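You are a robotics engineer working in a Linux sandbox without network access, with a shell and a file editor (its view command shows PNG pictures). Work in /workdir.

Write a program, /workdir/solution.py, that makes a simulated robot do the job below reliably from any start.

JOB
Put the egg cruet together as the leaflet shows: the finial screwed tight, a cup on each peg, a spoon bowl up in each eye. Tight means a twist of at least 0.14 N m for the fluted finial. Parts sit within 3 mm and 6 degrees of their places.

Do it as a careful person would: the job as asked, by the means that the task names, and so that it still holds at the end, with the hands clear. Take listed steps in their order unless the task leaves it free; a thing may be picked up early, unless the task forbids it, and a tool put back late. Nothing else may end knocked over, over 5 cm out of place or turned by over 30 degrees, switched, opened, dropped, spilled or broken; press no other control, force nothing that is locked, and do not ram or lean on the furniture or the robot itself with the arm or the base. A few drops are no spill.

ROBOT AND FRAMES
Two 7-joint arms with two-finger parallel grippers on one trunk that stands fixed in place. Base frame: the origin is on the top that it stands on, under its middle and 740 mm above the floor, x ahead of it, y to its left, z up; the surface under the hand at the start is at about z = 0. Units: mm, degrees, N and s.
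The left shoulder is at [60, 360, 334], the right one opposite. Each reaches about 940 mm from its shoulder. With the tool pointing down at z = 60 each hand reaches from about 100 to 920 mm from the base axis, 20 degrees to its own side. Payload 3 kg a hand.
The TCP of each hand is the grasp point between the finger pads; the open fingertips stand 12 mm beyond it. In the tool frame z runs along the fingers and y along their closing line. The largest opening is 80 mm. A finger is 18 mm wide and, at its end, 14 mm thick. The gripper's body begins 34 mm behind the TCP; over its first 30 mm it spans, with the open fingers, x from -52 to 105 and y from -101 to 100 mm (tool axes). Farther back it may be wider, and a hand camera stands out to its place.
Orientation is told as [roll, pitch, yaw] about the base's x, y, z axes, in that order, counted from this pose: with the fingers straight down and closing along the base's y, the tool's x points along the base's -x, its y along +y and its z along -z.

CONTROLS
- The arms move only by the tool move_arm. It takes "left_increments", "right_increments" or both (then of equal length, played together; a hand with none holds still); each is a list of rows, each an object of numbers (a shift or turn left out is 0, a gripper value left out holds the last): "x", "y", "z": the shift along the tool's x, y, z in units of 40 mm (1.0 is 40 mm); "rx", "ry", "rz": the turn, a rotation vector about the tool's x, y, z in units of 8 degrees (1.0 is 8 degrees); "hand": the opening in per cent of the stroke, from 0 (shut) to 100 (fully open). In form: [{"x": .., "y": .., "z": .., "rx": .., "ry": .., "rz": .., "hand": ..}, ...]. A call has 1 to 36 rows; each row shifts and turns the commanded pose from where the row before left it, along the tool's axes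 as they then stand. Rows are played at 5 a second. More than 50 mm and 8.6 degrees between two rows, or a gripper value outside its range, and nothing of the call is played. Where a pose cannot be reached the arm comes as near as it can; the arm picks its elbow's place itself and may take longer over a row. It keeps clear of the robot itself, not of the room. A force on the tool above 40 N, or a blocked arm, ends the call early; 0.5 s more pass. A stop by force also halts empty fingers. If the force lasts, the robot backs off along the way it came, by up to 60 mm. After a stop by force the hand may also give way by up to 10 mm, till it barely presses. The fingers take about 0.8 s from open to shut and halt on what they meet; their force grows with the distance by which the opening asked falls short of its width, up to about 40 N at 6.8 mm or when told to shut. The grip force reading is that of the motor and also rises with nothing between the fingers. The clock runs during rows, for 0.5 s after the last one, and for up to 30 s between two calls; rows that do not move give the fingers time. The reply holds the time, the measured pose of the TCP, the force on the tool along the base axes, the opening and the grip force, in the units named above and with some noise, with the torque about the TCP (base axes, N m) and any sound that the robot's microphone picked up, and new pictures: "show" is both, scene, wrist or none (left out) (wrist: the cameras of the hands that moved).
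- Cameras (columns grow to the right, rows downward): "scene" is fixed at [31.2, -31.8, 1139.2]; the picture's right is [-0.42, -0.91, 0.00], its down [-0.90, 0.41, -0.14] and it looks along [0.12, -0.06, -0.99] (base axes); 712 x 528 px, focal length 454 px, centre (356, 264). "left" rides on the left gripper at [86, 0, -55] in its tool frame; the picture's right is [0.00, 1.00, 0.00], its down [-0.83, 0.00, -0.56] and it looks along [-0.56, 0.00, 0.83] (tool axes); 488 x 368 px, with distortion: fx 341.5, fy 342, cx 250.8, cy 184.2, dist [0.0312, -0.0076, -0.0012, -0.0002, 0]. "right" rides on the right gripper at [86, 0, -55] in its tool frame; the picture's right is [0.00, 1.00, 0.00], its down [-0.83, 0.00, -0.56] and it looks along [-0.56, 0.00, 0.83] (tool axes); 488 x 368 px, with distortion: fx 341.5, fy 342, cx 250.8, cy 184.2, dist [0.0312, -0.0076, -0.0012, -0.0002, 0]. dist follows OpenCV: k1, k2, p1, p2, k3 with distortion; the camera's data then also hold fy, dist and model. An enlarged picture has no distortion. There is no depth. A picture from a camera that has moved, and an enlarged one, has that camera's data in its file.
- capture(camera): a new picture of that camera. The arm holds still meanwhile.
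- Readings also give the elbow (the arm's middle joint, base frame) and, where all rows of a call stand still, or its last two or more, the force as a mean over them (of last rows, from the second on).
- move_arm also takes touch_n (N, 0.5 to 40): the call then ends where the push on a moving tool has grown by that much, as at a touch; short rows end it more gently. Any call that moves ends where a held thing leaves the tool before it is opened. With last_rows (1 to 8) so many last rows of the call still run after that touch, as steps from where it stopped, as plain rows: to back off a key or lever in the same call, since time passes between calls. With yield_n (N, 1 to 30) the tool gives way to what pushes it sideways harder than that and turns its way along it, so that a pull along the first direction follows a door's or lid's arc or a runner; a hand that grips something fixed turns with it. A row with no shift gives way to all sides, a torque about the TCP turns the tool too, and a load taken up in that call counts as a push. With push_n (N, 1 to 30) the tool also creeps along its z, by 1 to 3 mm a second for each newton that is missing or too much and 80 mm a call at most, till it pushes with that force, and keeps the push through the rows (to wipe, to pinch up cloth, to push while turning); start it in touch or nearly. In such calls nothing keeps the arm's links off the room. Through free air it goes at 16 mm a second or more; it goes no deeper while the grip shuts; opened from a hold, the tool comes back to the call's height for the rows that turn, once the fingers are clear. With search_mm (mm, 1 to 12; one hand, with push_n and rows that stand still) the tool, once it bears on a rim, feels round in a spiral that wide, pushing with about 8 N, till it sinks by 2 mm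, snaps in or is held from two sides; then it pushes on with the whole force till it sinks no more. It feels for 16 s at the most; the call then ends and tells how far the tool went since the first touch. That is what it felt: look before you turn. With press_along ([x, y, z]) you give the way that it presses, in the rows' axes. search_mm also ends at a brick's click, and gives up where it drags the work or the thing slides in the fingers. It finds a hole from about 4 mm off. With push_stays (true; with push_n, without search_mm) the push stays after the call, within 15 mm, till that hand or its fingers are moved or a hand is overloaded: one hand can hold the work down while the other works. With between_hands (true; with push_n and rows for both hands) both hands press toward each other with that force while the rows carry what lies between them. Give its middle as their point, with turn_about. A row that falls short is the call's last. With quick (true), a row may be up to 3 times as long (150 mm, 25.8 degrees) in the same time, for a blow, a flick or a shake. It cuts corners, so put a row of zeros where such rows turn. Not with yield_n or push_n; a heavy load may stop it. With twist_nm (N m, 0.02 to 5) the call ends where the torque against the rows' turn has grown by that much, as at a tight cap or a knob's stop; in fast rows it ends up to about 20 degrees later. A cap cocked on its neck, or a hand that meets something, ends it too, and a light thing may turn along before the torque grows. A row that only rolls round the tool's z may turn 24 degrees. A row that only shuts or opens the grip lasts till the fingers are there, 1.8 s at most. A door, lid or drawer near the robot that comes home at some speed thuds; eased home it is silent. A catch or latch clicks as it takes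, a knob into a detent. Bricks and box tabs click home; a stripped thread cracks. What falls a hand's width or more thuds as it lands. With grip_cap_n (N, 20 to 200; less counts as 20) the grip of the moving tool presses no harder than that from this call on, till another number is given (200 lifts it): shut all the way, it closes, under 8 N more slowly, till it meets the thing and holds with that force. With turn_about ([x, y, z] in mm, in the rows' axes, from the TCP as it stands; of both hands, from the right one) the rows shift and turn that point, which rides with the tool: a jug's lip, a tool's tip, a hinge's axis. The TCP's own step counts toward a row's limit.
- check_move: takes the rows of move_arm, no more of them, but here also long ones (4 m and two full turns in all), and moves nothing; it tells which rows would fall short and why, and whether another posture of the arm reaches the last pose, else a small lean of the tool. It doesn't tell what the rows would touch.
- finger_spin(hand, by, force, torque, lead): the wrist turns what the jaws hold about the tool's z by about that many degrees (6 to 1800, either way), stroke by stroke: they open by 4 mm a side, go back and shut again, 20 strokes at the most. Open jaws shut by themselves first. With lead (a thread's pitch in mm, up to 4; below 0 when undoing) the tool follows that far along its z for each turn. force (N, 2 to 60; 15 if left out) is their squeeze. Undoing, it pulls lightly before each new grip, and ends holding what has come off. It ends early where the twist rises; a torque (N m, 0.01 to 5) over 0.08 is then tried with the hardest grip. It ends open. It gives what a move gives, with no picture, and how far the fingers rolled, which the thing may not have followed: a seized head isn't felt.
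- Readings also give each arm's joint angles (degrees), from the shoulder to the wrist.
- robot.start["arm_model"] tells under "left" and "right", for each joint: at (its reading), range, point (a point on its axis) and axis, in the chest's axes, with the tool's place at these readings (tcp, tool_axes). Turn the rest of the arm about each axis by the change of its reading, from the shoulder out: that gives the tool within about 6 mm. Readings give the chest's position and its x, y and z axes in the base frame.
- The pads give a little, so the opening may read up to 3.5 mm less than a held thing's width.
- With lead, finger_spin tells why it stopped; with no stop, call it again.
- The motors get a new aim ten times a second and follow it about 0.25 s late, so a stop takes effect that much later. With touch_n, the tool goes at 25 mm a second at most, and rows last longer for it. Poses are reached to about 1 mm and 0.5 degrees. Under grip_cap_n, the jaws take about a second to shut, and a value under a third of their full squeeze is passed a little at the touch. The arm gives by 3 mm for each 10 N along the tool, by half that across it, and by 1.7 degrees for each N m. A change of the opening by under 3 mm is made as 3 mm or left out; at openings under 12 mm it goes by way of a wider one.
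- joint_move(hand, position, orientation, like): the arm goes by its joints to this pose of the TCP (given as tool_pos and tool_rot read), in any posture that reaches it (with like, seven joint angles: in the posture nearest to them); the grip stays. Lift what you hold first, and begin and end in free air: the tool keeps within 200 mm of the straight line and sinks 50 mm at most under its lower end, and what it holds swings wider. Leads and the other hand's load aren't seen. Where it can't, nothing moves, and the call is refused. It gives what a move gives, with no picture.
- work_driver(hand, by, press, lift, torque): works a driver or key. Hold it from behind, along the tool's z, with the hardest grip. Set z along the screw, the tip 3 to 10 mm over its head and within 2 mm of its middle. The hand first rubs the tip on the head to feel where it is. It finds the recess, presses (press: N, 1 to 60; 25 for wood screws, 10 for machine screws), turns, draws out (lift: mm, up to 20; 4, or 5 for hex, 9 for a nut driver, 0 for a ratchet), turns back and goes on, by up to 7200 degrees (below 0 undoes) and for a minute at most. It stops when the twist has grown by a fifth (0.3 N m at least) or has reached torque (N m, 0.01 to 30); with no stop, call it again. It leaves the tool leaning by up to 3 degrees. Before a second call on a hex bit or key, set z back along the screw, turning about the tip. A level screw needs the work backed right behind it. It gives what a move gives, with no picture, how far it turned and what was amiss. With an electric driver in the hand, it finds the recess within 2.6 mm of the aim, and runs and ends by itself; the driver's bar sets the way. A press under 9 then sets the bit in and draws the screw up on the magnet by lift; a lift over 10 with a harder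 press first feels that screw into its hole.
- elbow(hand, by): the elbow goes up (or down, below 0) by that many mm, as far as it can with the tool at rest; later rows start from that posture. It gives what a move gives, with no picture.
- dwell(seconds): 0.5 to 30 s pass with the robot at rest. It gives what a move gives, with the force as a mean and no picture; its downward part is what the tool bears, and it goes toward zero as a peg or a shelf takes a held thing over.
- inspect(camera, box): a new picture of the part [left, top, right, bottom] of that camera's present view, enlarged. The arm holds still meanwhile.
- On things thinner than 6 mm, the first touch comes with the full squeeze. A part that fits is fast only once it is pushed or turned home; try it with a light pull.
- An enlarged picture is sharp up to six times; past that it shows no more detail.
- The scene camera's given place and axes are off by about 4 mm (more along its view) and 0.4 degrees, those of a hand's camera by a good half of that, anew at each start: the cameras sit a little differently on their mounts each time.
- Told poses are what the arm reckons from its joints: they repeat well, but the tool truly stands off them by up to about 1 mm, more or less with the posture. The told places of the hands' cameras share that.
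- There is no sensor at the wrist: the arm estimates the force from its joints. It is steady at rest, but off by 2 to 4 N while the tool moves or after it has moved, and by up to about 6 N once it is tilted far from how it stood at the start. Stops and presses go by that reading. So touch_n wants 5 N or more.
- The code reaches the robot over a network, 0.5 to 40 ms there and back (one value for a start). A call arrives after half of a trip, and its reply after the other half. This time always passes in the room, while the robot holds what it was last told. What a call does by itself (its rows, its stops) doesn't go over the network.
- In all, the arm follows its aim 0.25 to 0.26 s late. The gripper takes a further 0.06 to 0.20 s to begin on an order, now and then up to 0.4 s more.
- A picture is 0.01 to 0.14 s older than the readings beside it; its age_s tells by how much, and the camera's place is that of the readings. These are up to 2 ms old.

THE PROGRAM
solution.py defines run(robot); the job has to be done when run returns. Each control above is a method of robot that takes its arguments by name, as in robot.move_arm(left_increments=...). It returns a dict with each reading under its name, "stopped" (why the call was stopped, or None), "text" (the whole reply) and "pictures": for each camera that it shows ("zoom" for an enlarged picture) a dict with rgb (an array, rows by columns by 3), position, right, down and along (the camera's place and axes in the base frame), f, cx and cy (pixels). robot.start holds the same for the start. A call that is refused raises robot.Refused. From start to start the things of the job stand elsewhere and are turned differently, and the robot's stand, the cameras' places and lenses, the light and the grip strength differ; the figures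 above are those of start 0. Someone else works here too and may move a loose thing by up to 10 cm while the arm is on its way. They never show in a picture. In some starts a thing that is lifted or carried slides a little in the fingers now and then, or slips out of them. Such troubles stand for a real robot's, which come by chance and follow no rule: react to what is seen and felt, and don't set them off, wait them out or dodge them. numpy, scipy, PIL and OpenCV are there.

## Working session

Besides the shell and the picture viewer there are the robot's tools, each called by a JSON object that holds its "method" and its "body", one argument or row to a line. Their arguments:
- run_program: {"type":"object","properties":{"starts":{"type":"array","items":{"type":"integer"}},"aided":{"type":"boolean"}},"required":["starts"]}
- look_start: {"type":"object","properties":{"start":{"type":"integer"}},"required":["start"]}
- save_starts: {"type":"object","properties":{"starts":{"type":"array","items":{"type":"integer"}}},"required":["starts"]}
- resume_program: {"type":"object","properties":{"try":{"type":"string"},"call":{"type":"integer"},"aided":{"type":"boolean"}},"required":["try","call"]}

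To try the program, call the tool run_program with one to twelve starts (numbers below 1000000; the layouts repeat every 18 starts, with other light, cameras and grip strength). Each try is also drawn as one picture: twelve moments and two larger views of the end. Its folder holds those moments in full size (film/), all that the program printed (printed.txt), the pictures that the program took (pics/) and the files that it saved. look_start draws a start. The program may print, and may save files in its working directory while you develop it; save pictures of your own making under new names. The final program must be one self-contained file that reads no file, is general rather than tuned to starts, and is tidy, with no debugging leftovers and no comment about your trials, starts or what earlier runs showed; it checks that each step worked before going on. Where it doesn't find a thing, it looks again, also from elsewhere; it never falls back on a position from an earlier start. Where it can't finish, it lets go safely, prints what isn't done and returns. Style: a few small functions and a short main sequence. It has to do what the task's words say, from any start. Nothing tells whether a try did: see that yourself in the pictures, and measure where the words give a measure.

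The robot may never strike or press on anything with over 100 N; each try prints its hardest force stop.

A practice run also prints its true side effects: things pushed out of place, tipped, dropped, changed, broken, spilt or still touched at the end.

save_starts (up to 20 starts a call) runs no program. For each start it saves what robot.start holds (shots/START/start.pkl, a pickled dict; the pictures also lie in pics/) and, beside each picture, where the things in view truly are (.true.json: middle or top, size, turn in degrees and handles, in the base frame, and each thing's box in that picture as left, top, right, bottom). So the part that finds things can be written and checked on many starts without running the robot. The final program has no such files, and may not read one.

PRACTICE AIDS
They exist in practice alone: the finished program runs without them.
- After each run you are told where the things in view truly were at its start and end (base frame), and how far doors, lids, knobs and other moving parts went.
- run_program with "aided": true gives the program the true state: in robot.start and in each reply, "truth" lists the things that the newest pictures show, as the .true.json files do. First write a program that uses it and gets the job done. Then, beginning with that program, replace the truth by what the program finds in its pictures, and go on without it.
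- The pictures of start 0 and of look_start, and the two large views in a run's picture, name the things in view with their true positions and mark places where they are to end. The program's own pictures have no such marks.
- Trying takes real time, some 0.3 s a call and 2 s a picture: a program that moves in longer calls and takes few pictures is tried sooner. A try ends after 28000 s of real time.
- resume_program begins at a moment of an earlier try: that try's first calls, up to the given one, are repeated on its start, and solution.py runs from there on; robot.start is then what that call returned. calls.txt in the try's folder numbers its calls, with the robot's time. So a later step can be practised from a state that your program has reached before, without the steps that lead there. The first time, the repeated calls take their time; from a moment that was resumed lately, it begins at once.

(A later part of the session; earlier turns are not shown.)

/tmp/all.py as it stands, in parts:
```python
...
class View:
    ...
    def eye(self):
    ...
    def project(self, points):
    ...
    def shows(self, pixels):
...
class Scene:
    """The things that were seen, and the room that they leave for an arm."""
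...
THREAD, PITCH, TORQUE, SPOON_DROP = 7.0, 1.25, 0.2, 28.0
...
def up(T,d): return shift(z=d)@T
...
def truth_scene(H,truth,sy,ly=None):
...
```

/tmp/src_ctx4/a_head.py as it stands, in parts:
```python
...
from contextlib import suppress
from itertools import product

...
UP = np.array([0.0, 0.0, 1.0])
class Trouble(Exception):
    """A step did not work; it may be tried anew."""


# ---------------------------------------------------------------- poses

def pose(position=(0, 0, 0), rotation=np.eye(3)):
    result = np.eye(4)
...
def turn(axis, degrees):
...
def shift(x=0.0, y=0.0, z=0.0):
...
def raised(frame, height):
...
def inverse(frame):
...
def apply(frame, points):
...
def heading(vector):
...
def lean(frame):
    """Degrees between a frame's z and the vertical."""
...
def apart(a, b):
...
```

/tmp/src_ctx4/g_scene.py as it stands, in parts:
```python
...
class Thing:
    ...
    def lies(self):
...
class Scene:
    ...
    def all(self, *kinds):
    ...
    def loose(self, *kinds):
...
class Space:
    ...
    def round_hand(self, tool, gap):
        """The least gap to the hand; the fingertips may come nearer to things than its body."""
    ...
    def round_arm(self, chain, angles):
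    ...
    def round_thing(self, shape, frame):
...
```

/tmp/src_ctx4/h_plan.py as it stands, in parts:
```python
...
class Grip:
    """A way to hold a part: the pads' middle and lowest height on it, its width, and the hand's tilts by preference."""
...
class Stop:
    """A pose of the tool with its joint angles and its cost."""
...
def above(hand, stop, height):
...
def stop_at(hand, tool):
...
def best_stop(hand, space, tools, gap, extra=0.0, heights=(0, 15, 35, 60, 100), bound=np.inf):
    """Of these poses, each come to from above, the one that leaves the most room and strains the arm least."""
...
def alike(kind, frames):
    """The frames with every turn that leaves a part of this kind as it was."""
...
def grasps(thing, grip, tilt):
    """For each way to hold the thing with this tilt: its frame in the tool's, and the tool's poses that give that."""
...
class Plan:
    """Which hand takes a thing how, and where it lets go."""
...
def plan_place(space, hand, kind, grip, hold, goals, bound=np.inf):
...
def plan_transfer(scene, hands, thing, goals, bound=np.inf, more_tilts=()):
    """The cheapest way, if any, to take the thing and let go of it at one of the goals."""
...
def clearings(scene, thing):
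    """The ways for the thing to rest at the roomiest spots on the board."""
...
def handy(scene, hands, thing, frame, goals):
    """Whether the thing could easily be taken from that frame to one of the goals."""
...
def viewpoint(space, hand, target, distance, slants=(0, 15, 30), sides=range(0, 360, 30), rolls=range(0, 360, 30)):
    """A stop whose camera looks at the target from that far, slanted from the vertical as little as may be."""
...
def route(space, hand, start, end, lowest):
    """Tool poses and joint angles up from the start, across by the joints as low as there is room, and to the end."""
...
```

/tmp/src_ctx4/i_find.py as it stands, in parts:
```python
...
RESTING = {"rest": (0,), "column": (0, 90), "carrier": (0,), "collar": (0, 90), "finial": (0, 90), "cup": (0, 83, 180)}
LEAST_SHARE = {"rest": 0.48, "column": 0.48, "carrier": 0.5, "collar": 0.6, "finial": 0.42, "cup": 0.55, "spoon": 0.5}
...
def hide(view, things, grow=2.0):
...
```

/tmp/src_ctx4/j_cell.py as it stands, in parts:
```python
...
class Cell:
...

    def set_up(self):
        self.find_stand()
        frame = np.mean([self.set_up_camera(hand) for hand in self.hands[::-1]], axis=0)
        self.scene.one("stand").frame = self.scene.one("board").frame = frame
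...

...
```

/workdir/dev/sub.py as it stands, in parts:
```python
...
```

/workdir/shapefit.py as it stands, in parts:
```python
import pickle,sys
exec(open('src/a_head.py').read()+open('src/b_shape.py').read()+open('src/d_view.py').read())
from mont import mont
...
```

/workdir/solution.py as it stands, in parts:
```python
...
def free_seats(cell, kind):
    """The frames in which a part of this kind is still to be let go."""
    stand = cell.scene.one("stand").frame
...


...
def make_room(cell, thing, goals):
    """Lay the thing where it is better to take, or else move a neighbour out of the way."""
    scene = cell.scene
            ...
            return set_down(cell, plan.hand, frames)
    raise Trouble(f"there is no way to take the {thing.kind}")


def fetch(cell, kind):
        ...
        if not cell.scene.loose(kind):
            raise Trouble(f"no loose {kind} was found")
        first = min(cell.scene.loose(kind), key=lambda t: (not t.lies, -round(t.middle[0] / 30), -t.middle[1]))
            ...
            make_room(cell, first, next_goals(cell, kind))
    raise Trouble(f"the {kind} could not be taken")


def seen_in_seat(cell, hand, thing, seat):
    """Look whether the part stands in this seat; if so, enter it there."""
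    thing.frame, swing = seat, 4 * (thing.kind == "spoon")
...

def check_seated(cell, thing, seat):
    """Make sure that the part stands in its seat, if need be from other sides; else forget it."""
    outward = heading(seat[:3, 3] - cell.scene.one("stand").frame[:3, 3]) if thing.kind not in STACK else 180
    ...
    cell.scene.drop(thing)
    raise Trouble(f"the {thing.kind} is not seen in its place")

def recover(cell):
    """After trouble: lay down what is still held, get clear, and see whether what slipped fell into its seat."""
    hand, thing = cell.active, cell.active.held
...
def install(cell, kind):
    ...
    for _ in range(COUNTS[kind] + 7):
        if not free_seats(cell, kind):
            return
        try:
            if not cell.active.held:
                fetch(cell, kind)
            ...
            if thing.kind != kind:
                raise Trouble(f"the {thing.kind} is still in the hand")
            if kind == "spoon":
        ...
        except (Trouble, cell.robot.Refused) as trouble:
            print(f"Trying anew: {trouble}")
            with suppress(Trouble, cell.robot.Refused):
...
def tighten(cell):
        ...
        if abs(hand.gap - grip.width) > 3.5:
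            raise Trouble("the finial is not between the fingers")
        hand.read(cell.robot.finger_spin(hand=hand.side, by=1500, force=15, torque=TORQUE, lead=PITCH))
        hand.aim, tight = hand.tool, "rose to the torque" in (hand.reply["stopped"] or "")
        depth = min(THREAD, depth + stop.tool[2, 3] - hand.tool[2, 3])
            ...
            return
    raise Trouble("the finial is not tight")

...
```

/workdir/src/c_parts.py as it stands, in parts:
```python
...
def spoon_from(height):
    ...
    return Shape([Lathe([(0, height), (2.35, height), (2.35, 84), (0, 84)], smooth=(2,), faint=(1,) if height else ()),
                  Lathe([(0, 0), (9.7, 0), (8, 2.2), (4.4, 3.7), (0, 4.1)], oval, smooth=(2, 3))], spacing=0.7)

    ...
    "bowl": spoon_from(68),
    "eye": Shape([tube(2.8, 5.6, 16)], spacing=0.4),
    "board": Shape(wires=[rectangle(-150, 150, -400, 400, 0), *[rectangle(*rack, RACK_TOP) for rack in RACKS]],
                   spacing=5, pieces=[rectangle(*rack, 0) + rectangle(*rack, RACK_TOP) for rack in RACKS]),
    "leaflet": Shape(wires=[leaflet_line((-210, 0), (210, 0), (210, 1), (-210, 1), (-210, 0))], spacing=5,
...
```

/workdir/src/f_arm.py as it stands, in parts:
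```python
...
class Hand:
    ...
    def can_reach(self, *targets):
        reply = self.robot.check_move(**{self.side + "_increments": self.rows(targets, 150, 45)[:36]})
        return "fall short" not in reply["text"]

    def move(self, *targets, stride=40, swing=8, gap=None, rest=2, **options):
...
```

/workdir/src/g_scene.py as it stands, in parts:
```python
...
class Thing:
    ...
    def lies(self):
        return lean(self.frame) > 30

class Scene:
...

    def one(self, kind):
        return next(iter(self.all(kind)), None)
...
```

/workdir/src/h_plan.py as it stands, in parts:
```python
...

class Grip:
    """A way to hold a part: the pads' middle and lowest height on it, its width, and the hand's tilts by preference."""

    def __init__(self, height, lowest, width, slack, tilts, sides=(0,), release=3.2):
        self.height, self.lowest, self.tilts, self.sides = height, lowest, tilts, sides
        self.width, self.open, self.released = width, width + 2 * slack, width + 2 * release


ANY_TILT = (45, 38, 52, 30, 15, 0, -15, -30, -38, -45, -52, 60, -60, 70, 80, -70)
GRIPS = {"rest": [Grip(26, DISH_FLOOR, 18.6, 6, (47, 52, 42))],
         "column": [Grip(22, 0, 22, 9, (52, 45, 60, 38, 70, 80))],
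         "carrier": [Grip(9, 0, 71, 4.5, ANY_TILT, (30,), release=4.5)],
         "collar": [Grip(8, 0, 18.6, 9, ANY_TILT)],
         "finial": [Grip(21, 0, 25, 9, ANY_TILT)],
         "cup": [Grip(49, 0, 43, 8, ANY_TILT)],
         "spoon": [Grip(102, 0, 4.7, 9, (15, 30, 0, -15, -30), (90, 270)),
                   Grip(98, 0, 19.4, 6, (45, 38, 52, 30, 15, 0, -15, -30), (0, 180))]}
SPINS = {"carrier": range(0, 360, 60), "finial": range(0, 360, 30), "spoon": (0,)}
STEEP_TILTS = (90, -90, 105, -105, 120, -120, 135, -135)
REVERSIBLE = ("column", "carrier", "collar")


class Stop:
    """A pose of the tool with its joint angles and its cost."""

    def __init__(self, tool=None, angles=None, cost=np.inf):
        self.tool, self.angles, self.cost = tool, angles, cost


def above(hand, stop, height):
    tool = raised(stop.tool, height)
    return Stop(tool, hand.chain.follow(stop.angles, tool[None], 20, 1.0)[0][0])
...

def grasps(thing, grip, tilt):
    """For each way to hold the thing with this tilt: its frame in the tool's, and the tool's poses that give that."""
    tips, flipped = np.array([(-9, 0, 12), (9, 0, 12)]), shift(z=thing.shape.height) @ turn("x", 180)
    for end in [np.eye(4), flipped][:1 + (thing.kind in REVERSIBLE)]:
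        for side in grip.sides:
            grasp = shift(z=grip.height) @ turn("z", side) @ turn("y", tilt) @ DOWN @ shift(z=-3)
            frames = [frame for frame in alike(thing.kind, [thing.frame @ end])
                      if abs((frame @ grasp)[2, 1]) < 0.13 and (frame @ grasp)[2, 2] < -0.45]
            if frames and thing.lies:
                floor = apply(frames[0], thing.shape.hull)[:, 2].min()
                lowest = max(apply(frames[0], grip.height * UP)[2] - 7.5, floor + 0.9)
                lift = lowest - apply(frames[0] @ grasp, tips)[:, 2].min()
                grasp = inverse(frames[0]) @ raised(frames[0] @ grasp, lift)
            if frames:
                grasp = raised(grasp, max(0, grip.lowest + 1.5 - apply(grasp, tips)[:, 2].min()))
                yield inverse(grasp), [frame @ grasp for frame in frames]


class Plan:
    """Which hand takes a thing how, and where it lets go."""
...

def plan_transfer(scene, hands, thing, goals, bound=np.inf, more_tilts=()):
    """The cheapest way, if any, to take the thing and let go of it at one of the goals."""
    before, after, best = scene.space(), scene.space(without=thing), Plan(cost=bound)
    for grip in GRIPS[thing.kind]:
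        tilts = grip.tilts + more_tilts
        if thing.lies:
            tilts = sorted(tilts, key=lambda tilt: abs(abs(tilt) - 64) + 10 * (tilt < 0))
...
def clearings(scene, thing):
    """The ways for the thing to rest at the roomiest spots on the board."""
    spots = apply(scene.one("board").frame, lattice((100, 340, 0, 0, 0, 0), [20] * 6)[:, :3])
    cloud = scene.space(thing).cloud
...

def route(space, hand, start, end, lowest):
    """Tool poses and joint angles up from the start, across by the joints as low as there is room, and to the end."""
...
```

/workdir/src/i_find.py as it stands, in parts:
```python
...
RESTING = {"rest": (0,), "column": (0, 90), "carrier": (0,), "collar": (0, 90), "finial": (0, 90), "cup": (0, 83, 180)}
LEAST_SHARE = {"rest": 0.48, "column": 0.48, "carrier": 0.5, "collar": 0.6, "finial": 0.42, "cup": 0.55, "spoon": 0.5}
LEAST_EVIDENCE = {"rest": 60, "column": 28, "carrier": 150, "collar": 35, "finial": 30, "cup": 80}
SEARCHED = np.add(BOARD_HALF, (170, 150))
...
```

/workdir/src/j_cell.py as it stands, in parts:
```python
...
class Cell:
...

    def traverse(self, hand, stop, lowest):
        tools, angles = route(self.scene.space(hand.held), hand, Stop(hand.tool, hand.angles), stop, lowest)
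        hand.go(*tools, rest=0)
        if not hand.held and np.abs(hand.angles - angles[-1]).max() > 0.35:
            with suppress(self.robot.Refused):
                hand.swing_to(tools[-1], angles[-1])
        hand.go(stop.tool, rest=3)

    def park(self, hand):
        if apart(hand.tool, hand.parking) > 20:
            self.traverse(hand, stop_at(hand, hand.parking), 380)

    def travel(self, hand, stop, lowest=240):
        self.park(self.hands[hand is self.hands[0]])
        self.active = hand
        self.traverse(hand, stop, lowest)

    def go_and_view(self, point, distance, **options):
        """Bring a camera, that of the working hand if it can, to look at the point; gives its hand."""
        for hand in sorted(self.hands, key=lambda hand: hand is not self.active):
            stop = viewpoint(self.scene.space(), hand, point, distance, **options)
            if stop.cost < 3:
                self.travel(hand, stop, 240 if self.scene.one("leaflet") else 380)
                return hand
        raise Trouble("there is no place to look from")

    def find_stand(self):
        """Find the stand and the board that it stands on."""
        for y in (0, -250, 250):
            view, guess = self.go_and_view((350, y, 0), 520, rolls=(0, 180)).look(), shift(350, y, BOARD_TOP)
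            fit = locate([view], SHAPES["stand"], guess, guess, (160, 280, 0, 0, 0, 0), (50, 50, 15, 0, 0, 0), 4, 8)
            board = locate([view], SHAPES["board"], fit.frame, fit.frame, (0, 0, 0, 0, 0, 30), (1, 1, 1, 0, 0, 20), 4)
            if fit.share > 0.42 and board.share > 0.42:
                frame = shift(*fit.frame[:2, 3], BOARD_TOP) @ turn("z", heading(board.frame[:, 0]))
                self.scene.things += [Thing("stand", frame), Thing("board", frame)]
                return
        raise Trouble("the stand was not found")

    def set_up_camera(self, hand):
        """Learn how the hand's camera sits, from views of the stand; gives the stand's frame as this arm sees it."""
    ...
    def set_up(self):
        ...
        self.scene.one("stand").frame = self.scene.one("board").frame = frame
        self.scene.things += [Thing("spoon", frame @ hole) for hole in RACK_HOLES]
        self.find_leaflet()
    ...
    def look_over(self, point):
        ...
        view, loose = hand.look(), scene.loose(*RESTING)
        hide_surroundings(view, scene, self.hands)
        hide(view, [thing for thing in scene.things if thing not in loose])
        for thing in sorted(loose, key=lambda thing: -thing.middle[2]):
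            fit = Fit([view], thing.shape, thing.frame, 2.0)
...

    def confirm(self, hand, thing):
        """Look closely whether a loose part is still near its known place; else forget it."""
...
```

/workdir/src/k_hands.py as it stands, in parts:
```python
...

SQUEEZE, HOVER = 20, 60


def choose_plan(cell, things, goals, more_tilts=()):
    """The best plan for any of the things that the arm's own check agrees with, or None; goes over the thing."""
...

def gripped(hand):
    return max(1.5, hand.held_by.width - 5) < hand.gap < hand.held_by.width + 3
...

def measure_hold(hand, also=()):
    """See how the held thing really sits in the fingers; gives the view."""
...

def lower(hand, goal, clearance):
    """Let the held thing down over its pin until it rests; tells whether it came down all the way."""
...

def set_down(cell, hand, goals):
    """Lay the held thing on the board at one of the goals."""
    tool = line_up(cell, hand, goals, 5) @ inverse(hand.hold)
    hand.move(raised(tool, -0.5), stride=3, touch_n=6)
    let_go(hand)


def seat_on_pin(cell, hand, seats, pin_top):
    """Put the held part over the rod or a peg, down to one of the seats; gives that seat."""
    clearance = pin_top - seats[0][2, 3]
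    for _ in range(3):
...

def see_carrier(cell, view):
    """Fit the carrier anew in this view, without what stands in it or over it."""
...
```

View /workdir/v/m.png

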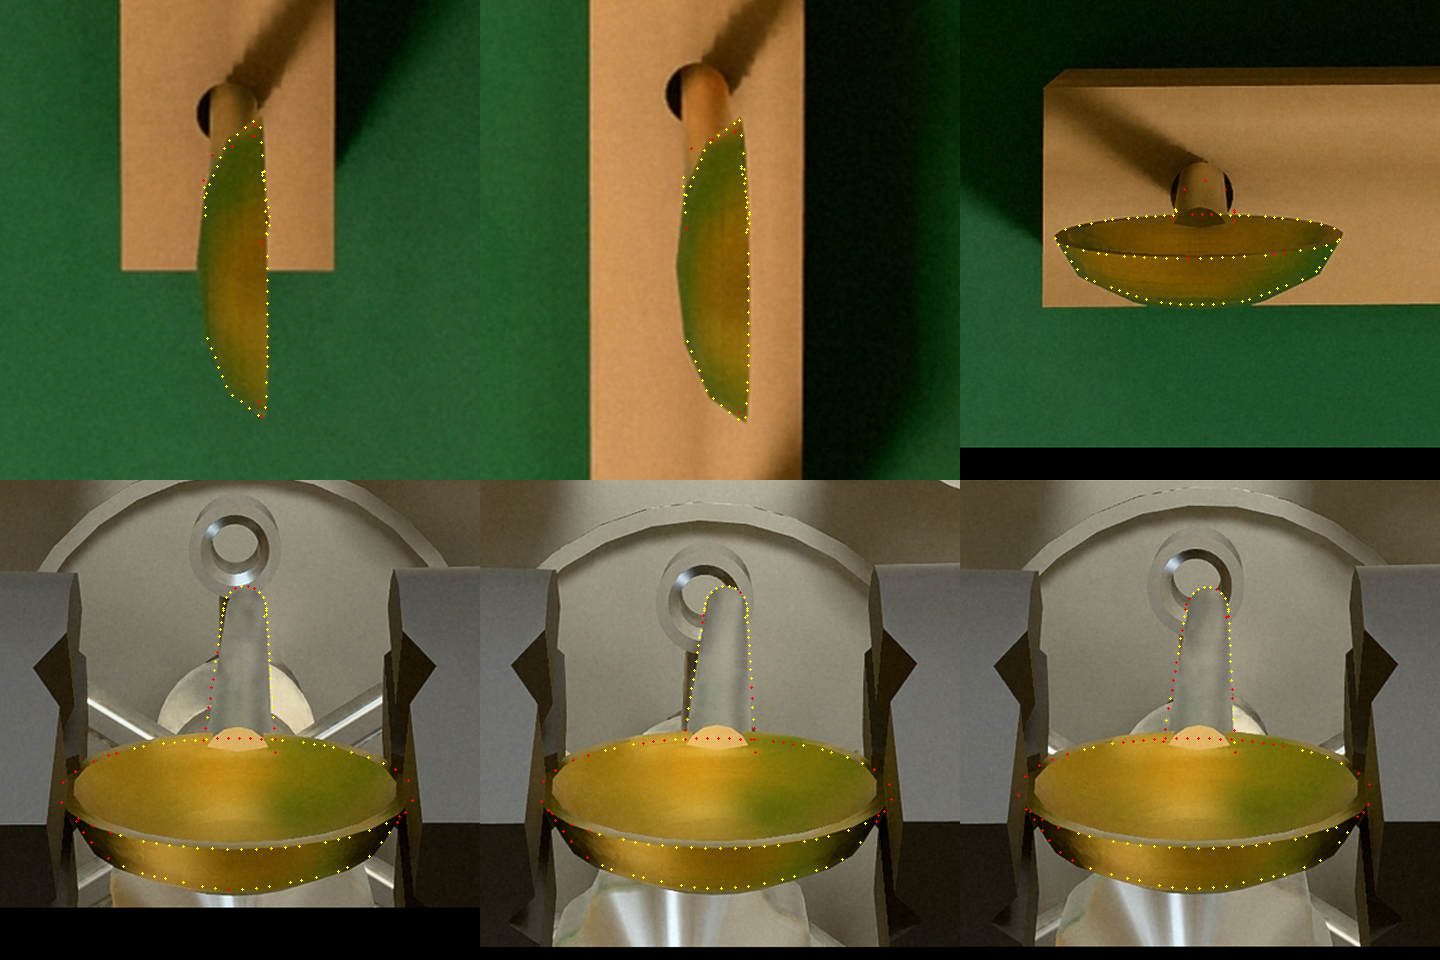

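```bash
cd /workdir && cat > /tmp/e11.py <<'E'
exec(open('/workdir/dev/sub.py').read())
sub('c_parts.py','(4.4, 3.7), (0, 4.1)]','(4.4, 3.7), (0, 4.3)]')
sub('a_head.py','from itertools import product','from itertools import islice, product')
sub('a_head.py','''    """A step did not work; it may be tried anew."""
''','''    """A step did not work; it may be tried anew."""


class NoWay(Trouble):
    """An arm has no free way to a pose, and has not moved."""
''')
sub('f_arm.py','''        reply = self.robot.check_move(**{self.side + "_increments": self.rows(targets, 150, 45)[:36]})
        return "fall short" not in reply["text"]
''','''        rows = self.rows(targets[::-1 - len(targets) // 30][::-1], 150, 45)[:36]
        return "fall short" not in self.robot.check_move(**{self.side + "_increments": rows})["text"]
''')
cut('h_plan.py','class Grip:','class Stop:','''class Grip:
    """A way to hold a part: the frames between the pads, its width there, and the hand's tilts by preference."""

    def __init__(self, frames, width, slack, tilts, lowest=0.0, release=3.2):
        self.frames, self.tilts, self.lowest = frames, tilts, lowest
        self.width, self.open, self.released = width, width + 2 * slack, width + 2 * release


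TILTS = (45, 38, 52, 30, 15, 0, -15, -30, -38, -45, -52, 60, -60, 70, 80, -70)
STEEP_TILTS = (90, -90, 105, -105, 120, -120, 135, -135)
GRIPS = {"rest": [Grip([shift(z=26)], 18.6, 6, (47, 52, 42), DISH_FLOOR)],
         "column": [Grip([shift(z=22)], 22, 9, (52, 45, 60, 38, 70, 80))],
         "carrier": [Grip([shift(z=9) @ turn("z", 30)], 71, 4.5, TILTS, release=4.5)],
         "collar": [Grip([shift(z=8)], 18.6, 9, TILTS)],
         "finial": [Grip([shift(z=21)], 25, 9, TILTS)],
         "cup": [Grip([shift(z=49)], 43, 8, TILTS)],
         "spoon": [Grip([shift(1, 0, 102) @ turn("z", side) for side in (90, 270)], 4.7, 9, (15, 30, 0, -15, -30)),
                   Grip([shift(z=98) @ turn("z", side) for side in (0, 180)], 19.4, 6, TILTS[:8])]}
SPINS = {"carrier": range(0, 360, 60), "finial": range(0, 360, 30), "spoon": (0,)}
REVERSIBLE = ("column", "carrier", "collar")


def all_grips(thing):
    """For just moving a part: its usual grips with any tilt, and one across the ends of a small part that lies."""
    grips = [Grip(grip.frames, grip.width, (grip.open - grip.width) / 2, TILTS + STEEP_TILTS, grip.lowest)
             for grip in GRIPS[thing.kind]]
    ends = [shift(z=thing.shape.height / 2) @ turn("x", side) for side in (90, -90)]
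    return grips + [Grip(ends, thing.shape.height, 7, (0,))] * (thing.lies and thing.shape.height < 45)


''')
cut('h_plan.py','def grasps(','class Plan:','''def grasps(thing, grip, tilt):
    """For each way to hold the thing with this tilt: its frame in the tool's, and the tool's poses that give that."""
    tips, flipped = np.array([(-9, 0, 12), (9, 0, 12)]), shift(z=thing.shape.height) @ turn("x", 180)
    for end, middle in product([np.eye(4), flipped][:1 + (thing.kind in REVERSIBLE)], grip.frames):
        grasp = middle @ turn("y", tilt) @ DOWN @ shift(z=-3)
        frames = [frame for frame in alike(thing.kind, [thing.frame @ end])
                  if abs((frame @ grasp)[2, 1]) < 0.13 and (frame @ grasp)[2, 2] < -0.45]
        if frames and not thing.lies:
            grasp = raised(grasp, max(0, grip.lowest + 1.5 - apply(grasp, tips)[:, 2].min()))
            yield inverse(grasp), [frame @ grasp for frame in frames]
        for frame in frames * thing.lies:
            lowest = max((frame @ middle)[2, 3] - 7.5, apply(frame, thing.shape.hull)[:, 2].min() + 0.9)
            tool = raised(frame @ grasp, lowest - apply(frame @ grasp, tips)[:, 2].min())
            yield inverse(tool) @ frame, [tool]


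''')
sub('g_scene.py','return lean(self.frame) > 30','return bool(lean(self.frame) > 30)')
sub('h_plan.py','goals, bound=np.inf, more_tilts=()):','goals, bound=np.inf, grips=None):')
sub('h_plan.py','''    for grip in GRIPS[thing.kind]:
        tilts = grip.tilts + more_tilts
''','''    for grip in grips or GRIPS[thing.kind]:
        tilts = grip.tilts
''')
sub('h_plan.py','''    """The ways for the thing to rest at the roomiest spots on the board."""
''','''    """The ways for the thing to rest at the roomiest spots on the board, or for a spoon in a free hole of a rack."""
    if thing.kind == "spoon":
        return scene.free_holes(thing)
''')
sub('g_scene.py','''    def one(self, kind):''','''    def free_holes(self, without=None):
        holes = [self.one("board").frame @ hole for hole in RACK_HOLES]
        spoons = [spoon for spoon in self.all("spoon") if spoon is not without]
        return [hole for hole in holes if all(apart(hole, spoon.frame) > 10 for spoon in spoons)]

    def one(self, kind):''')
cut('h_plan.py','def route(',None,'''def way_up(hand, stop, height, outward):
    """Tool poses and joint angles from over the stop up to the height; they can lead away from the robot's body."""
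    low = raised(stop.tool, max(0, min(height, 130) - stop.tool[2, 3]))
    rise = np.array([outward * max(0, 300 - low[0, 3]), 0, max(0, height - low[2, 3])])
    tools = np.array([shift(*share * rise) @ low for share in np.linspace(0, 1, 2 + int(rise[0] / 50))])
    return tools, hand.chain.follow(stop.angles, tools, 20, 1.0)[0]


def room_along(space, hand, tools, angles):
    room = min(min(space.round_hand(tool, hand.gap), space.round_arm(hand.chain, step))
               for tool, step in zip(tools, angles))
    return min([room] + [space.round_thing(hand.held.shape, tool @ hand.hold) for tool in tools if hand.held])


def routes(space, hand, start, end, lowest):
    """Ways up from the start, across by the joints and down toward the end; the roomy and low ones come first."""
    tight, near_body = [], min(start.tool[0, 3], end.tool[0, 3]) < 270
    for height, outward in product(np.arange(lowest, 450, 30), (0, 1) if near_body else (0,)):
        (up, up_angles), (down, down_angles) = (way_up(hand, stop, height, outward) for stop in (start, end))
        ends = np.clip([up_angles[-1], down_angles[-1]], hand.chain.low + 0.12, hand.chain.high - 0.12)
        angles = np.linspace(*ends, 3 + int(np.abs(ends[1] - ends[0]) @ [8, 8, 4, 8, 3, 3, 2]))
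        across = hand.chain.forward(angles)[0]
        room = room_along(space, hand, [*up[1:-1], *across, *down[1:-1]], [*up_angles[1:-1], *angles, *down_angles[1:-1]])
        room = min(room, *(hand.round_robot(*step) for step in zip(across[1:-1], angles[1:-1])))
        way = [*up[:-1], *across], angles[-1], [*down[-2::-1], end.tool]
        if room >= 18:
            yield way
        elif room >= 5:
            tight.append((room, way))
    yield from (way for _, way in sorted(tight, key=lambda entry: -entry[0]))
''')
cut('j_cell.py','    def traverse(','    def find_stand','''    def traverse(self, hand, stop, lowest):
        """Take the first way to the stop that the arm's own check agrees with."""
        ways = routes(self.scene.space(hand.held), hand, Stop(hand.tool, hand.angles), stop, lowest)
        for across, angles, down in islice(ways, 10):
            if hand.can_reach(*across, *down):
                hand.go(*across, rest=0)
                if not hand.held and np.abs(hand.angles - angles).max() > 0.35:
                    with suppress(self.robot.Refused):
                        hand.swing_to(across[-1], angles)
                return hand.go(*down, rest=3)
        raise NoWay(f"no free way for the {hand.side} hand")

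    def park(self, hand):
        if apart(hand.tool, hand.parking) > 20:
            self.traverse(hand, stop_at(hand, hand.parking), 380)

    def travel(self, hand, stop, lowest=240):
        self.park(self.hands[hand is self.hands[0]])
        self.active = hand
        self.traverse(hand, stop, lowest)

    def approach(self, hand, stop, height, lowest=240):
        """Go to that height over the stop; tells whether the arm got there and could go on down."""
        with suppress(NoWay):
            self.travel(hand, above(hand, stop, height), lowest)
            if not height or hand.can_reach(stop.tool):
                return True
        hand.refused.append(stop.tool)
        return False

    def go_and_view(self, point, distance, **options):
        """Bring a camera, that of the working hand if it can, to look at the point; gives its hand."""
        for hand in 2 * sorted(self.hands, key=lambda hand: hand is not self.active):
            stop = viewpoint(self.scene.space(), hand, point, distance, **options)
            if stop.cost < 3 and self.approach(hand, stop, 0, 240 if self.scene.one("leaflet") else 380):
                return hand
        raise NoWay("there is no place to look from")

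''')
sub('j_cell.py','''        self.scene.things += [Thing("spoon", frame @ hole) for hole in RACK_HOLES]''','''        self.scene.things += [Thing("spoon", hole) for hole in self.scene.free_holes()]''')
sub('j_cell.py','''        hide_surroundings(view, scene, self.hands)
        hide(view, [thing for thing in scene.things if thing not in loose])
''','''        for spoon in [Thing("spoon", hole) for hole in scene.free_holes()]:
            if len(scene.all("spoon")) < COUNTS["spoon"] and view.shows(view.project(spoon.middle)):
                scene.things += [spoon] * self.sees(hand, spoon)
        hide_surroundings(view, scene, self.hands)
        hide(view, [thing for thing in scene.things if thing not in loose])
''')
cut('j_cell.py','    def confirm(',None,'''    def sees(self, hand, thing):
        """Look closely whether a loose part is near its known place; if so, fit it anew."""
        view, known, kind = self.close_up(hand, thing, 14), thing.frame, thing.kind
        if kind == "spoon":
            kind, pivot = "bowl", known @ shift(z=RACK_TOP / 2)
            fit = locate([view], SHAPES[kind], known, pivot, (1, 1, 0, 3, 3, 0), (1, 1, 0.2, 3, 3, 2))
        else:
            fit = refit([view], thing, 8)
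        if seen := bool(fit.share > LEAST_SHARE[kind] - 0.07):
            thing.frame = fit.frame
        return seen

    def confirm(self, hand, thing):
        """Whether a loose part is still near its known place; else it is forgotten."""
        if not self.sees(hand, thing):
            self.scene.drop(thing)
        return thing in self.scene.things
''')
sub('i_find.py','''LEAST_SHARE = {"rest": 0.48, "column": 0.48, "carrier": 0.5, "collar": 0.6, "finial": 0.42, "cup": 0.55, "spoon": 0.5}''',
'''LEAST_SHARE = {"rest": 0.48, "column": 0.48, "carrier": 0.5, "collar": 0.6, "finial": 0.42, "cup": 0.55,
               "spoon": 0.5, "bowl": 0.6}''')
cut('k_hands.py','def choose_plan','def gripped','''def choose_plan(cell, things, goals, grips=None):
    """The best plan for any of the things that the arm's own check agrees with, or None; goes over the thing."""
    for _ in range(8):
        best = Plan()
        for thing in things:
            if best.cost > 2.5:
                plan = plan_transfer(cell.scene, cell.hands, thing, goals, best.cost, grips)
                best = plan if plan.thing else best
        if not best.thing:
            break
        if cell.approach(best.hand, best.pick, HOVER):
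            return best
    return None


''')
cut('k_hands.py','def measure_hold','def lower(','''def see_held(hand, also=()):
    """A view of the held thing, and its frame as it really sits in the fingers."""
    check_grip(hand)
    shape = hand.held.shape
    view = hand.look(np.vstack([apply(hand.tool @ hand.hold, shape.hull), *also]), 8)
    frame = view.tool @ hand.hold
    if hand.held.kind == "spoon":
        spans, slack = (3, 0, 3, 6, 9, 0), (3, 0.7, 3, 5, 10, 3)
    else:
        spans, slack = (6, 0, 6, 0, 12, 0), (3, 0.3, 3, 0.7, 4, 0.7)
    usual = refine([view], shape, frame, view.tool, np.divide(slack, 5), reach=1.2)
    slid = locate([view], shape, frame, view.tool, spans, slack, 1.0, 4)
    doubt = 0.1 * abs(usual.evidence) + 6 + shape.spacing * (abs((slid.frame - usual.frame)[:3, 3] @ view.camera[:3, 2]) / 2) ** 3
    fit = slid if slid.evidence > usual.evidence + doubt else usual
    return view, fit.frame if fit.share > LEAST_SHARE[hand.held.kind] - 0.1 else frame


def line_up(cell, hand, goals, clearance):
    """Bring the held thing right over one of the goals, just clear of its pin; gives that goal."""
    for _ in range(6):
        space = cell.scene.space(hand.held)
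        stop = plan_place(space, hand, hand.held.kind, hand.held_by, hand.hold, goals)
        if stop.tool is None:
            raise Trouble(f"there is no way to place the {hand.held.kind} as it is held")
        if cell.approach(hand, stop, clearance + 16, 100):
            goal, (view, frame) = stop.tool @ hand.hold, see_held(hand)
            hand.hold = inverse(view.tool) @ frame
            tool = goal @ inverse(hand.hold)
            if space.round_hand(tool, hand.held_by.released) > 1 and apart(tool, stop.tool) < 15:
                hand.settle(raised(tool, clearance + 6))
                return goal
    raise Trouble(f"the {hand.held.kind} could not be lined up")


''')
cut('k_hands.py','def set_down','def seat_on_pin','''def set_down(cell, hand, goals):
    """Lay the held thing on the board, or stand a spoon in a rack, at one of the goals."""
    if hand.held.kind == "spoon":
        return seat_spoon(cell, hand, goals, SHAPES["hole"], BOARD_TOP + RACK_TOP)
    tool = line_up(cell, hand, goals, 5) @ inverse(hand.hold)
    hand.move(raised(tool, -0.5), stride=3, touch_n=6)
    let_go(hand)


''')
cut('k_hands.py','def see_carrier',None,'''def way_to_socket(hand, socket, top):
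    """The level way from the held spoon's handle to the middle of the socket's top, as one picture shows them."""
    view, spoon = see_held(hand, [top])
    hide(view, [Thing("spoon", spoon)], 0.4)
    known = shift(*top - socket.height * UP)
    fit = locate([view], socket, known, known, (2.5, 2.5, 0, 0, 0, 0), (2, 2, 0.1, 0, 0, 0), 0.4)
    handle = apply(spoon, max(0, top[2] - spoon[2, 3]) * UP)
    return ((fit.frame if fit.share > 0.4 else known)[:3, 3] - handle)[:2]


def seat_spoon(cell, hand, seats, socket, height):
    """Stand the held spoon in one of the seats, through the socket that ends at that height; gives that seat."""
    space, drop = cell.scene.space(hand.held), min(SPOON_DROP, height - seats[0][2, 3] - 25)
    for _ in range(4):
        goal = line_up(cell, hand, [raised(seat, drop) for seat in seats], height - seats[0][2, 3] - drop)
        top, seat = np.r_[goal[:2, 3], height], raised(goal, -drop)
        for limit in (0.5, 0.7, 0.9, 1.2, 1.6):
            way = way_to_socket(hand, socket, top)
            if np.linalg.norm(way) < limit:
                break
            hand.go(shift(*0.85 * way) @ hand.aim, rest=3)
        start, tip = hand.aim, (hand.tool @ hand.hold)[2, 3]
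        entered = hand.move(raised(start, height - 13 - tip), stride=3, touch_n=8)
        if entered and np.linalg.norm(way_to_socket(hand, socket, top)) < 3:
            tools = [raised(start, seat[2, 3] + left - tip) for left in np.linspace(min(4, drop), drop, 7)]
            free = [tool for tool in tools if space.round_hand(tool, hand.held_by.released) > 5]
            hand.move((free + tools[-1:])[0], stride=5, touch_n=8)
            let_go(hand)
            return seat
        hand.go(raised(start, 10), stride=10)
    raise Trouble("the spoon does not go in")
''')
sub('k_hands.py','SQUEEZE, HOVER = 20, 60','SQUEEZE, HOVER, SPOON_DROP = 20, 60, 28')
sub('c_parts.py','''    "eye": Shape([tube(2.8, 5.6, 16)], spacing=0.4),
''','''    "eye": Shape([tube(2.8, 5.6, 16)], spacing=0.4),
    "hole": Shape(wires=[3 * ring(3, 0.8)], spacing=0.4),
''')
E
python3 /tmp/e11.py; cat > src/l_job.py <<'E'


# ---------------------------------------------------------------- the job

STACK = ("rest", "column", "carrier", "collar", "finial")
THREAD, PITCH, TORQUES = 7.0, 1.25, (0.2, 0.2, 0.2, 0.2, 0.17, 0.17, 0.15)


def free_seats(cell, kind):
    """The frames in which a part of this kind is still to be let go."""
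    stand = cell.scene.one("stand").frame
    if kind in STACK:
        below = sum(SHAPES[part].height for part in STACK[:STACK.index(kind)])
        seats = [stand @ shift(z=TRAY_FLOOR + below + THREAD * (kind == "finial"))]
    elif kind == "cup":
        seats = [stand @ peg @ shift(z=TRAY_FLOOR) for peg in PEGS]
    else:
        carrier = shift(z=DISH_FLOOR - SHAPES["rest"].height - SHAPES["column"].height) @ cell.scene.one("carrier").frame
        seats = [carrier @ eye @ turn("z", 180) for eye in EYES]
    taken = [thing.seat for thing in cell.scene.all(kind) if thing.seat is not None]
    return [seat for seat in seats if all(np.linalg.norm((seat - other)[:2, 3]) > 12 for other in taken)]


def make_room(cell, thing, goals):
    """Lay the thing where it is better to take, or else move a neighbour out of the way."""
    scene = cell.scene
    moves = [(thing, [frame for frame in clearings(scene, thing) if handy(scene, cell.hands, thing, frame, goals)])]
    neighbours = sorted(scene.loose(*RESTING), key=lambda other: apart(other.frame, thing.frame))
    moves += [(other, clearings(scene, other)) for other in neighbours if 0 < apart(other.frame, thing.frame) < 160]
    for mover, frames in moves:
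        if plan := frames and choose_plan(cell, [mover], frames, all_grips(mover)):
            take(cell, plan)
            return set_down(cell, plan.hand, frames)
    raise Trouble(f"there is no way to take the {thing.kind}")


def choices(cell, kind):
    """Lists of goals to plan for, in turn; spoons are let go over their seats, far from the right arm first."""
    seats = free_seats(cell, kind)
    if kind != "spoon":
        return [seats]
    seats.sort(key=lambda seat: -np.linalg.norm(seat[:3, 3] - cell.hands[1].chain.shoulder))
    return [[raised(seat, SPOON_DROP)] for seat in seats]


def fetch(cell, kind):
    """Find a loose part of this kind and pick it up; gives the place that the grip was chosen for."""
    for _ in range(5):
        cell.search()
        if not cell.scene.loose(kind):
            cell.survey()
        if not cell.scene.loose(kind):
            raise Trouble(f"no loose {kind} was found")
        first = min(cell.scene.loose(kind), key=lambda t: (not t.lies, -round(t.middle[0] / 30), -t.middle[1]))
        if kind != "spoon":
            with suppress(NoWay):
                cell.look_over(first.middle)
        if first in cell.scene.things:
            things = sorted(cell.scene.loose(kind), key=lambda thing: apart(thing.frame, first.frame))
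            for goals in choices(cell, kind):
                if plan := choose_plan(cell, things, goals):
                    take(cell, plan)
                    return plan.place.tool @ plan.hold
            make_room(cell, first, sum(choices(cell, kind), []))
    raise Trouble(f"the {kind} could not be taken")


def seen_in_seat(cell, hand, thing, seat):
    """Look whether the part stands in this seat; if so, enter it there."""
    thing.frame, kind, swing = (seat, "bowl", 5) if thing.kind == "spoon" else (seat, thing.kind, 0)
    view, pivot = cell.close_up(hand, thing, 10), seat @ shift(z=58 if swing else 0)
    spans, slack = (2, 2, 0, swing, swing, 3 * swing), (2, 2, 0.5, 0.5 + swing, 0.5 + swing, 5 + swing)
    fit = locate([view], SHAPES[kind], seat, pivot, spans, slack)
    if fit.share < LEAST_SHARE[kind] - 0.08 or fit.shown < 0.3:
        return False
    thing.seat = seat
    if thing.kind == "carrier":
        thing.frame = shift(*seat[:3, 3]) @ turn("z", heading(fit.frame[:, 0]))
    return True


def check_seated(cell, thing, seat):
    """Make sure that the part stands in its seat, if need be from other sides; else forget it."""
    outward = heading(seat[:3, 3] - cell.scene.one("stand").frame[:3, 3]) if thing.kind not in STACK else 180
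    for side in (None, outward, outward + 60, outward - 60):
        with suppress(NoWay):
            hand = cell.active if side is None else cell.go_and_view(
                apply(seat, thing.shape.height / 2 * UP), 260, slants=(40, 25), sides=(side, side + 20, side - 20))
            if seen_in_seat(cell, hand, thing, seat):
                return
    cell.scene.drop(thing)
    raise Trouble(f"the {thing.kind} is not seen in its place")


def recover(cell):
    """After trouble: lay down what is still held, get clear, and see whether what slipped fell into its seat."""
    hand, thing = cell.active, cell.active.held
    if thing and gripped(hand):
        return set_down(cell, hand, clearings(cell.scene, thing))
    if thing:
        thing.frame, hand.held = hand.tool @ hand.hold, None
        hand.grip(max(hand.gap + 6, hand.held_by.released))
    hand.move(raised(hand.tool, np.clip(220 - hand.tool[2, 3], 0, 100)), stride=20)
    hand.grip(80)
    if thing:
        seats = free_seats(cell, thing.kind)
        under = [seat for seat in seats if np.linalg.norm((seat - thing.frame)[:2, 3]) < 10]
        check_seated(cell, thing, under[0]) if under else cell.scene.drop(thing)


def put_in_place(cell, kind):
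    """Take one part of this kind, unless it is in the hand already, to a free seat."""
    planned = None if cell.active.held else fetch(cell, kind)
    hand, thing, seats = cell.active, cell.active.held, free_seats(cell, kind)
    if thing.kind != kind:
        raise Trouble(f"the {thing.kind} is still in the hand")
    if kind == "spoon":
        seats = seats if planned is None else [min(seats, key=lambda seat: apart(seat, planned))]
        top = cell.scene.one("carrier").frame[2, 3] + SHAPES["eye"].height
        seat = seat_spoon(cell, hand, seats, SHAPES["eye"], top)
    else:
        seat = seat_on_pin(cell, hand, seats, BOARD_TOP + (PEG_TOP if kind == "cup" else ROD_TOP))
    check_seated(cell, thing, seat)


def persist(cell, step, *arguments, tries=8):
    """Do a step, and try it anew after trouble."""
    for left in reversed(range(tries)):
        try:
            return step(cell, *arguments)
        except (Trouble, cell.robot.Refused) as trouble:
            if not left:
                raise
            print(f"Trying anew: {trouble}")
            with suppress(Trouble, cell.robot.Refused):
                recover(cell)


def install(cell, kind):
    """Put all parts of this kind in their places."""
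    while free_seats(cell, kind):
        put_in_place(cell, kind)


def spin_finial(cell, degrees, torque):
    """Turn the finial by its flutes; tells whether that torque was reached."""
    finial, (grip,) = cell.scene.one("finial"), GRIPS["finial"]
    tools = [frame @ grip.frames[0] @ shift(z=2) @ DOWN for frame in alike("finial", [finial.frame])]
    for hand in 2 * sorted(cell.hands, key=lambda hand: hand is not cell.active):
        stop = best_stop(hand, cell.scene.space(), tools, grip.open)
        if stop.tool is not None and cell.approach(hand, stop, 45, 200):
            break
    else:
        raise NoWay("the finial is out of reach")
    hand.grip(grip.open)
    hand.go(stop.tool, stride=20, touch_n=8)
    hand.settle(stop.tool)
    hand.grip(0, 200)
    if abs(hand.gap - grip.width) > 3.5:
        raise Trouble("the finial is not between the fingers")
    lead = float(np.copysign(PITCH, degrees))
    hand.read(cell.robot.finger_spin(hand=hand.side, by=degrees, force=15, torque=torque, lead=lead))
    hand.aim, tight = hand.tool, "rose to the torque" in (hand.reply["stopped"] or "")
    sunk = np.clip((finial.seat - finial.frame + stop.tool - hand.tool)[2, 3], 0, THREAD)
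    finial.frame = raised(finial.seat, -sunk)
    hand.grip(grip.open)
    hand.go(raised(hand.tool, HOVER), stride=15)
    hand.grip(80)
    return tight


def finial_gap(cell):
    """Look from the side how far the finial stands over the collar, and how the carrier is turned."""
    finial, carrier = cell.scene.one("finial"), cell.scene.one("carrier")
    hand, middle = cell.go_and_view(finial.middle, 240, slants=(45, 35)), raised(finial.seat, -THREAD / 2)
    view = hand.look(np.vstack([apply(thing.frame, thing.shape.hull) for thing in (finial, carrier)]), 8)
    fit = locate([view], finial.shape, middle, middle, (0, 0, 5, 0, 0, 15), (0.3, 0.3, 8, 0.3, 0.3, 20))
    hide(view, cell.scene.all("collar", "finial"), 0.5)
    turned = locate([view], carrier.shape, carrier.frame, carrier.frame, (0, 0, 0, 0, 0, 28), (0.7, 0.7, 0.5, 0, 0, 20))
    if turned.share > LEAST_SHARE["carrier"] - 0.1:
        carrier.frame = shift(*carrier.frame[:3, 3]) @ turn("z", heading(turned.frame[:, 0]))
    return (fit.frame - finial.seat)[2, 3] + THREAD


def tighten(cell):
    """Screw the finial down until it takes the torque; where it binds too high up, ease it back first."""
    for torque in TORQUES:
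        if spin_finial(cell, 1500, torque):
            if finial_gap(cell) < 3:
                return
            spin_finial(cell, -400, 0.3)
    raise Trouble("the finial is not tight")


def run(robot):
    cell = Cell(robot)
    steps = [("finding the parts", Cell.set_up), *[("the " + kind, install, kind) for kind in STACK],
             ("tightening the finial", tighten), ("the cups", install, "cup"), ("the spoons", install, "spoon")]
    try:
        while steps:
            persist(cell, *steps[0][1:])
            steps.pop(0)
    except (Trouble, robot.Refused) as trouble:
        print(f"Giving up: {trouble}. Not done: {', '.join(step[0] for step in steps)}.")
        with suppress(Trouble, robot.Refused):
            recover(cell)
    with suppress(Trouble, robot.Refused):
        cell.park(cell.active)
E
sed -i 's/measure_hold/see_held/g; s/who==.confirm. and f.f_back.f_back.f_code.co_name==.look_over./who=="sees" and "look_over" in [x.name for x in traceback.extract_stack()[-6:]]/' dev/debug.py
cat >> dev/debug.py <<'E'
logged(None,'way_to_socket',lambda r,*a:str(r.round(2)))
logged(None,'finial_gap',lambda r,*a:'%.1f'%r)
logged(Cell,'approach',lambda r,c,h,s,*a:not r and 'refused %s %s'%(h.side,desc(s.tool)))
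E
./build.sh dev/debug.py; grep -n "sees" dev/debug.py
```

```text
23:    if who=="sees" and "look_over" in [x.name for x in traceback.extract_stack()[-6:]] and fit.share>0.45: return fit
```

```bash
cd /workdir && cat > /tmp/e12.py <<'E'
exec(open('/workdir/dev/sub.py').read())
sub('f_arm.py','[::-1], 150, 45)[:36]','[::-1], 400, 60)[:36]')
sub('j_cell.py','''    def set_up(self):
        self.find_stand()''','''    def set_up(self):
        self.scene = Scene()
        self.find_stand()''')
sub('k_hands.py','''    space, drop = cell.scene.space(hand.held), min(SPOON_DROP, height - seats[0][2, 3] - 25)''',
'''    spoon, space, drop = hand.held, cell.scene.space(hand.held), min(SPOON_DROP, height - seats[0][2, 3] - 25)''')
sub('k_hands.py','''            let_go(hand)
            return seat
''','''            let_go(hand)
            spoon.frame = seat
            return seat
''')
sub('k_hands.py','''    doubt = 0.1 * abs(usual.evidence) + 6 + shape.spacing * (abs((slid.frame - usual.frame)[:3, 3] @ view.camera[:3, 2]) / 2) ** 3
''','''    deeper = abs((slid.frame - usual.frame)[:3, 3] @ view.camera[:3, 2])
    doubt = 0.1 * abs(usual.evidence) + 6 + shape.spacing * (deeper / 2) ** 3
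''')
sub('l_job.py','''    planned = None if cell.active.held else fetch(cell, kind)
''','''    if not free_seats(cell, kind):
        return
    planned = None if cell.active.held else fetch(cell, kind)
''')
cut('l_job.py','def install(','def spin_finial','')
cut('l_job.py','def tighten(',None,'''def tighten(cell):
    """Screw the finial down until it takes the torque; where it binds too high up, ease it back first."""
    finial = cell.scene.one("finial")
    for torque in TORQUES:
        if spin_finial(cell, 1500, torque):
            if min(finial_gap(cell), THREAD - apart(finial.frame, finial.seat)) < 2.5:
                finial.frame = raised(finial.seat, -THREAD)
                return
            spin_finial(cell, -400, 0.3)
    raise Trouble("the finial is not tight")


def run(robot):
    cell = Cell(robot)
    steps = [("finding the parts", Cell.set_up), *[(kind, put_in_place, kind) for kind in STACK], ("tightening", tighten),
             *[(kind, put_in_place, kind) for kind in ("cup", "spoon") for _ in range(COUNTS[kind])]]
    try:
        while steps:
            persist(cell, *steps[0][1:])
            steps.pop(0)
    except (Trouble, robot.Refused) as trouble:
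        print(f"Giving up: {trouble}. Not done: {', '.join(step[0] for step in steps)}.")
        with suppress(Trouble, robot.Refused):
            recover(cell)
    with suppress(Trouble, robot.Refused):
        cell.park(cell.active)
''')
E
python3 /tmp/e12.py; cat > /tmp/t24.py <<'E'
exec(open('/workdir/dev/data.py').read())
def desc(T): return '(%d %d %d) yaw %d tilt %d'%(*T[:3,3],heading(np.cross(T[:3,1],UP)),np.degrees(np.arcsin(T[2,0])))
for n in map(int,sys.argv[1:]):
    cell=Cell(Fake(n)); truth,sy=layout(n); sc=cell.scene=truth_scene(None,truth,sy)
    out=[]
    for k in list(STACK)+['cup']*6+['spoon']*6:
        if not sc.loose(k):
            out.append(k+':unseen')
            if k in STACK: t=Thing(k,np.eye(4)); sc.things.append(t); t.frame=t.seat=free_seats(cell,k)[0]
            continue
        first=min(sc.loose(k),key=lambda t:(not t.lies,-round(t.middle[0]/30),-t.middle[1])); best=Plan()
        for goals in choices(cell,k):
            for t in sorted(sc.loose(k),key=lambda t:apart(t.frame,first.frame)):
                if best.cost>2.5:
                    p=plan_transfer(sc,cell.hands,t,goals,best.cost); best=p if p.thing else best
            if best.thing: break
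        if best.thing:
            t=best.thing; out.append('%s:%s%.1f'%(k[:3],best.hand.side[0],best.cost)); g=best.place.tool@best.hold
            t.frame=t.seat=min(free_seats(cell,k),key=lambda s:apart(s,g))
        else:
            t=first; goals=sum(choices(cell,k),[]); G=[g for g in clearings(sc,t) if handy(sc,cell.hands,t,g,goals)]
            p=plan_transfer(sc,cell.hands,t,G,grips=all_grips(t)) if G else Plan()
            out.append('%s@%s:MOVE %s'%(k,t.middle.round(),p.thing and '%.1f w%d %s'%(p.cost,p.grip.width,desc(p.pick.tool))))
            t.frame=t.seat=free_seats(cell,k)[0]
    print(n,' '.join(out),flush=True)
E
(timeout 560 python3 /tmp/t24.py 0 1 2 3 4 5 6 7 8 > /tmp/a.txt 2>&1 &) ; timeout 560 python3 /tmp/t24.py 9 10 11 12 13 14 15 16 17 > /tmp/b.txt 2>&1; sleep 10; cat /tmp/a.txt /tmp/b.txt
```

```text
0 res:l3.3 col:l1.1 car:r1.2 collar@[ 97. 234.   7.]:MOVE None finial:unseen cup:l0.2 cup:r0.0 cup:r0.2 cup:l0.2 cup:r0.4 cup:l3.9 spo:r2.8 spo:r2.8 spo:r1.3 spo:r2.1 spo:r1.8 spo:r1.5
1 res:l3.3 col:l1.6 car:r1.0 collar:unseen fin:r0.0 cup:l0.2 cup:r0.3 cup:r0.1 cup:l0.2 cup:r1.2 cup:unseen spo:r2.8 spo:r2.9 spo:r1.3 spo:r2.1 spo:r1.8 spo:r1.5
Traceback (most recent call last):
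  File "/tmp/t24.py", line 22, in <module>
    p=plan_transfer(sc,cell.hands,t,G,grips=all_grips(t)) if G else Plan()
                                            ~~~~~~~~~^^^
  File "/tmp/all.py", line 797, in all_grips
    return grips + [Grip(ends, thing.shape.height, 7, (0,))] * (thing.lies and thing.shape.height < 45)
                   ~~~~~~~~~~~~~~~~~~~~~~~~~~~~~~~~~~~~~~~~~~^~~~~~~~~~~~~~~~~~~~~~~~~~~~~~~~~~~~~~~~~~
TypeError: can't multiply sequence by non-int of type 'numpy.bool'
9 res:r3.6 col:l1.1 car:r1.4 col:r1.5 finial:unseen cup:l0.2 cup:r0.2 cup:r0.2 cup:r0.3 cup:r1.2 cup:l3.3 spo:r2.8 spo:r2.9 spo:r1.3 spo:r2.1 spo:r1.8 spo:r1.5
Traceback (most recent call last):
  File "/tmp/t24.py", line 22, in <module>
    p=plan_transfer(sc,cell.hands,t,G,grips=all_grips(t)) if G else Plan()
                                            ~~~~~~~~~^^^
  File "/tmp/all.py", line 797, in all_grips
    return grips + [Grip(ends, thing.shape.height, 7, (0,))] * (thing.lies and thing.shape.height < 45)
                   ~~~~~~~~~~~~~~~~~~~~~~~~~~~~~~~~~~~~~~~~~~^~~~~~~~~~~~~~~~~~~~~~~~~~~~~~~~~~~~~~~~~~
TypeError: can't multiply sequence by non-int of type 'numpy.bool'
```

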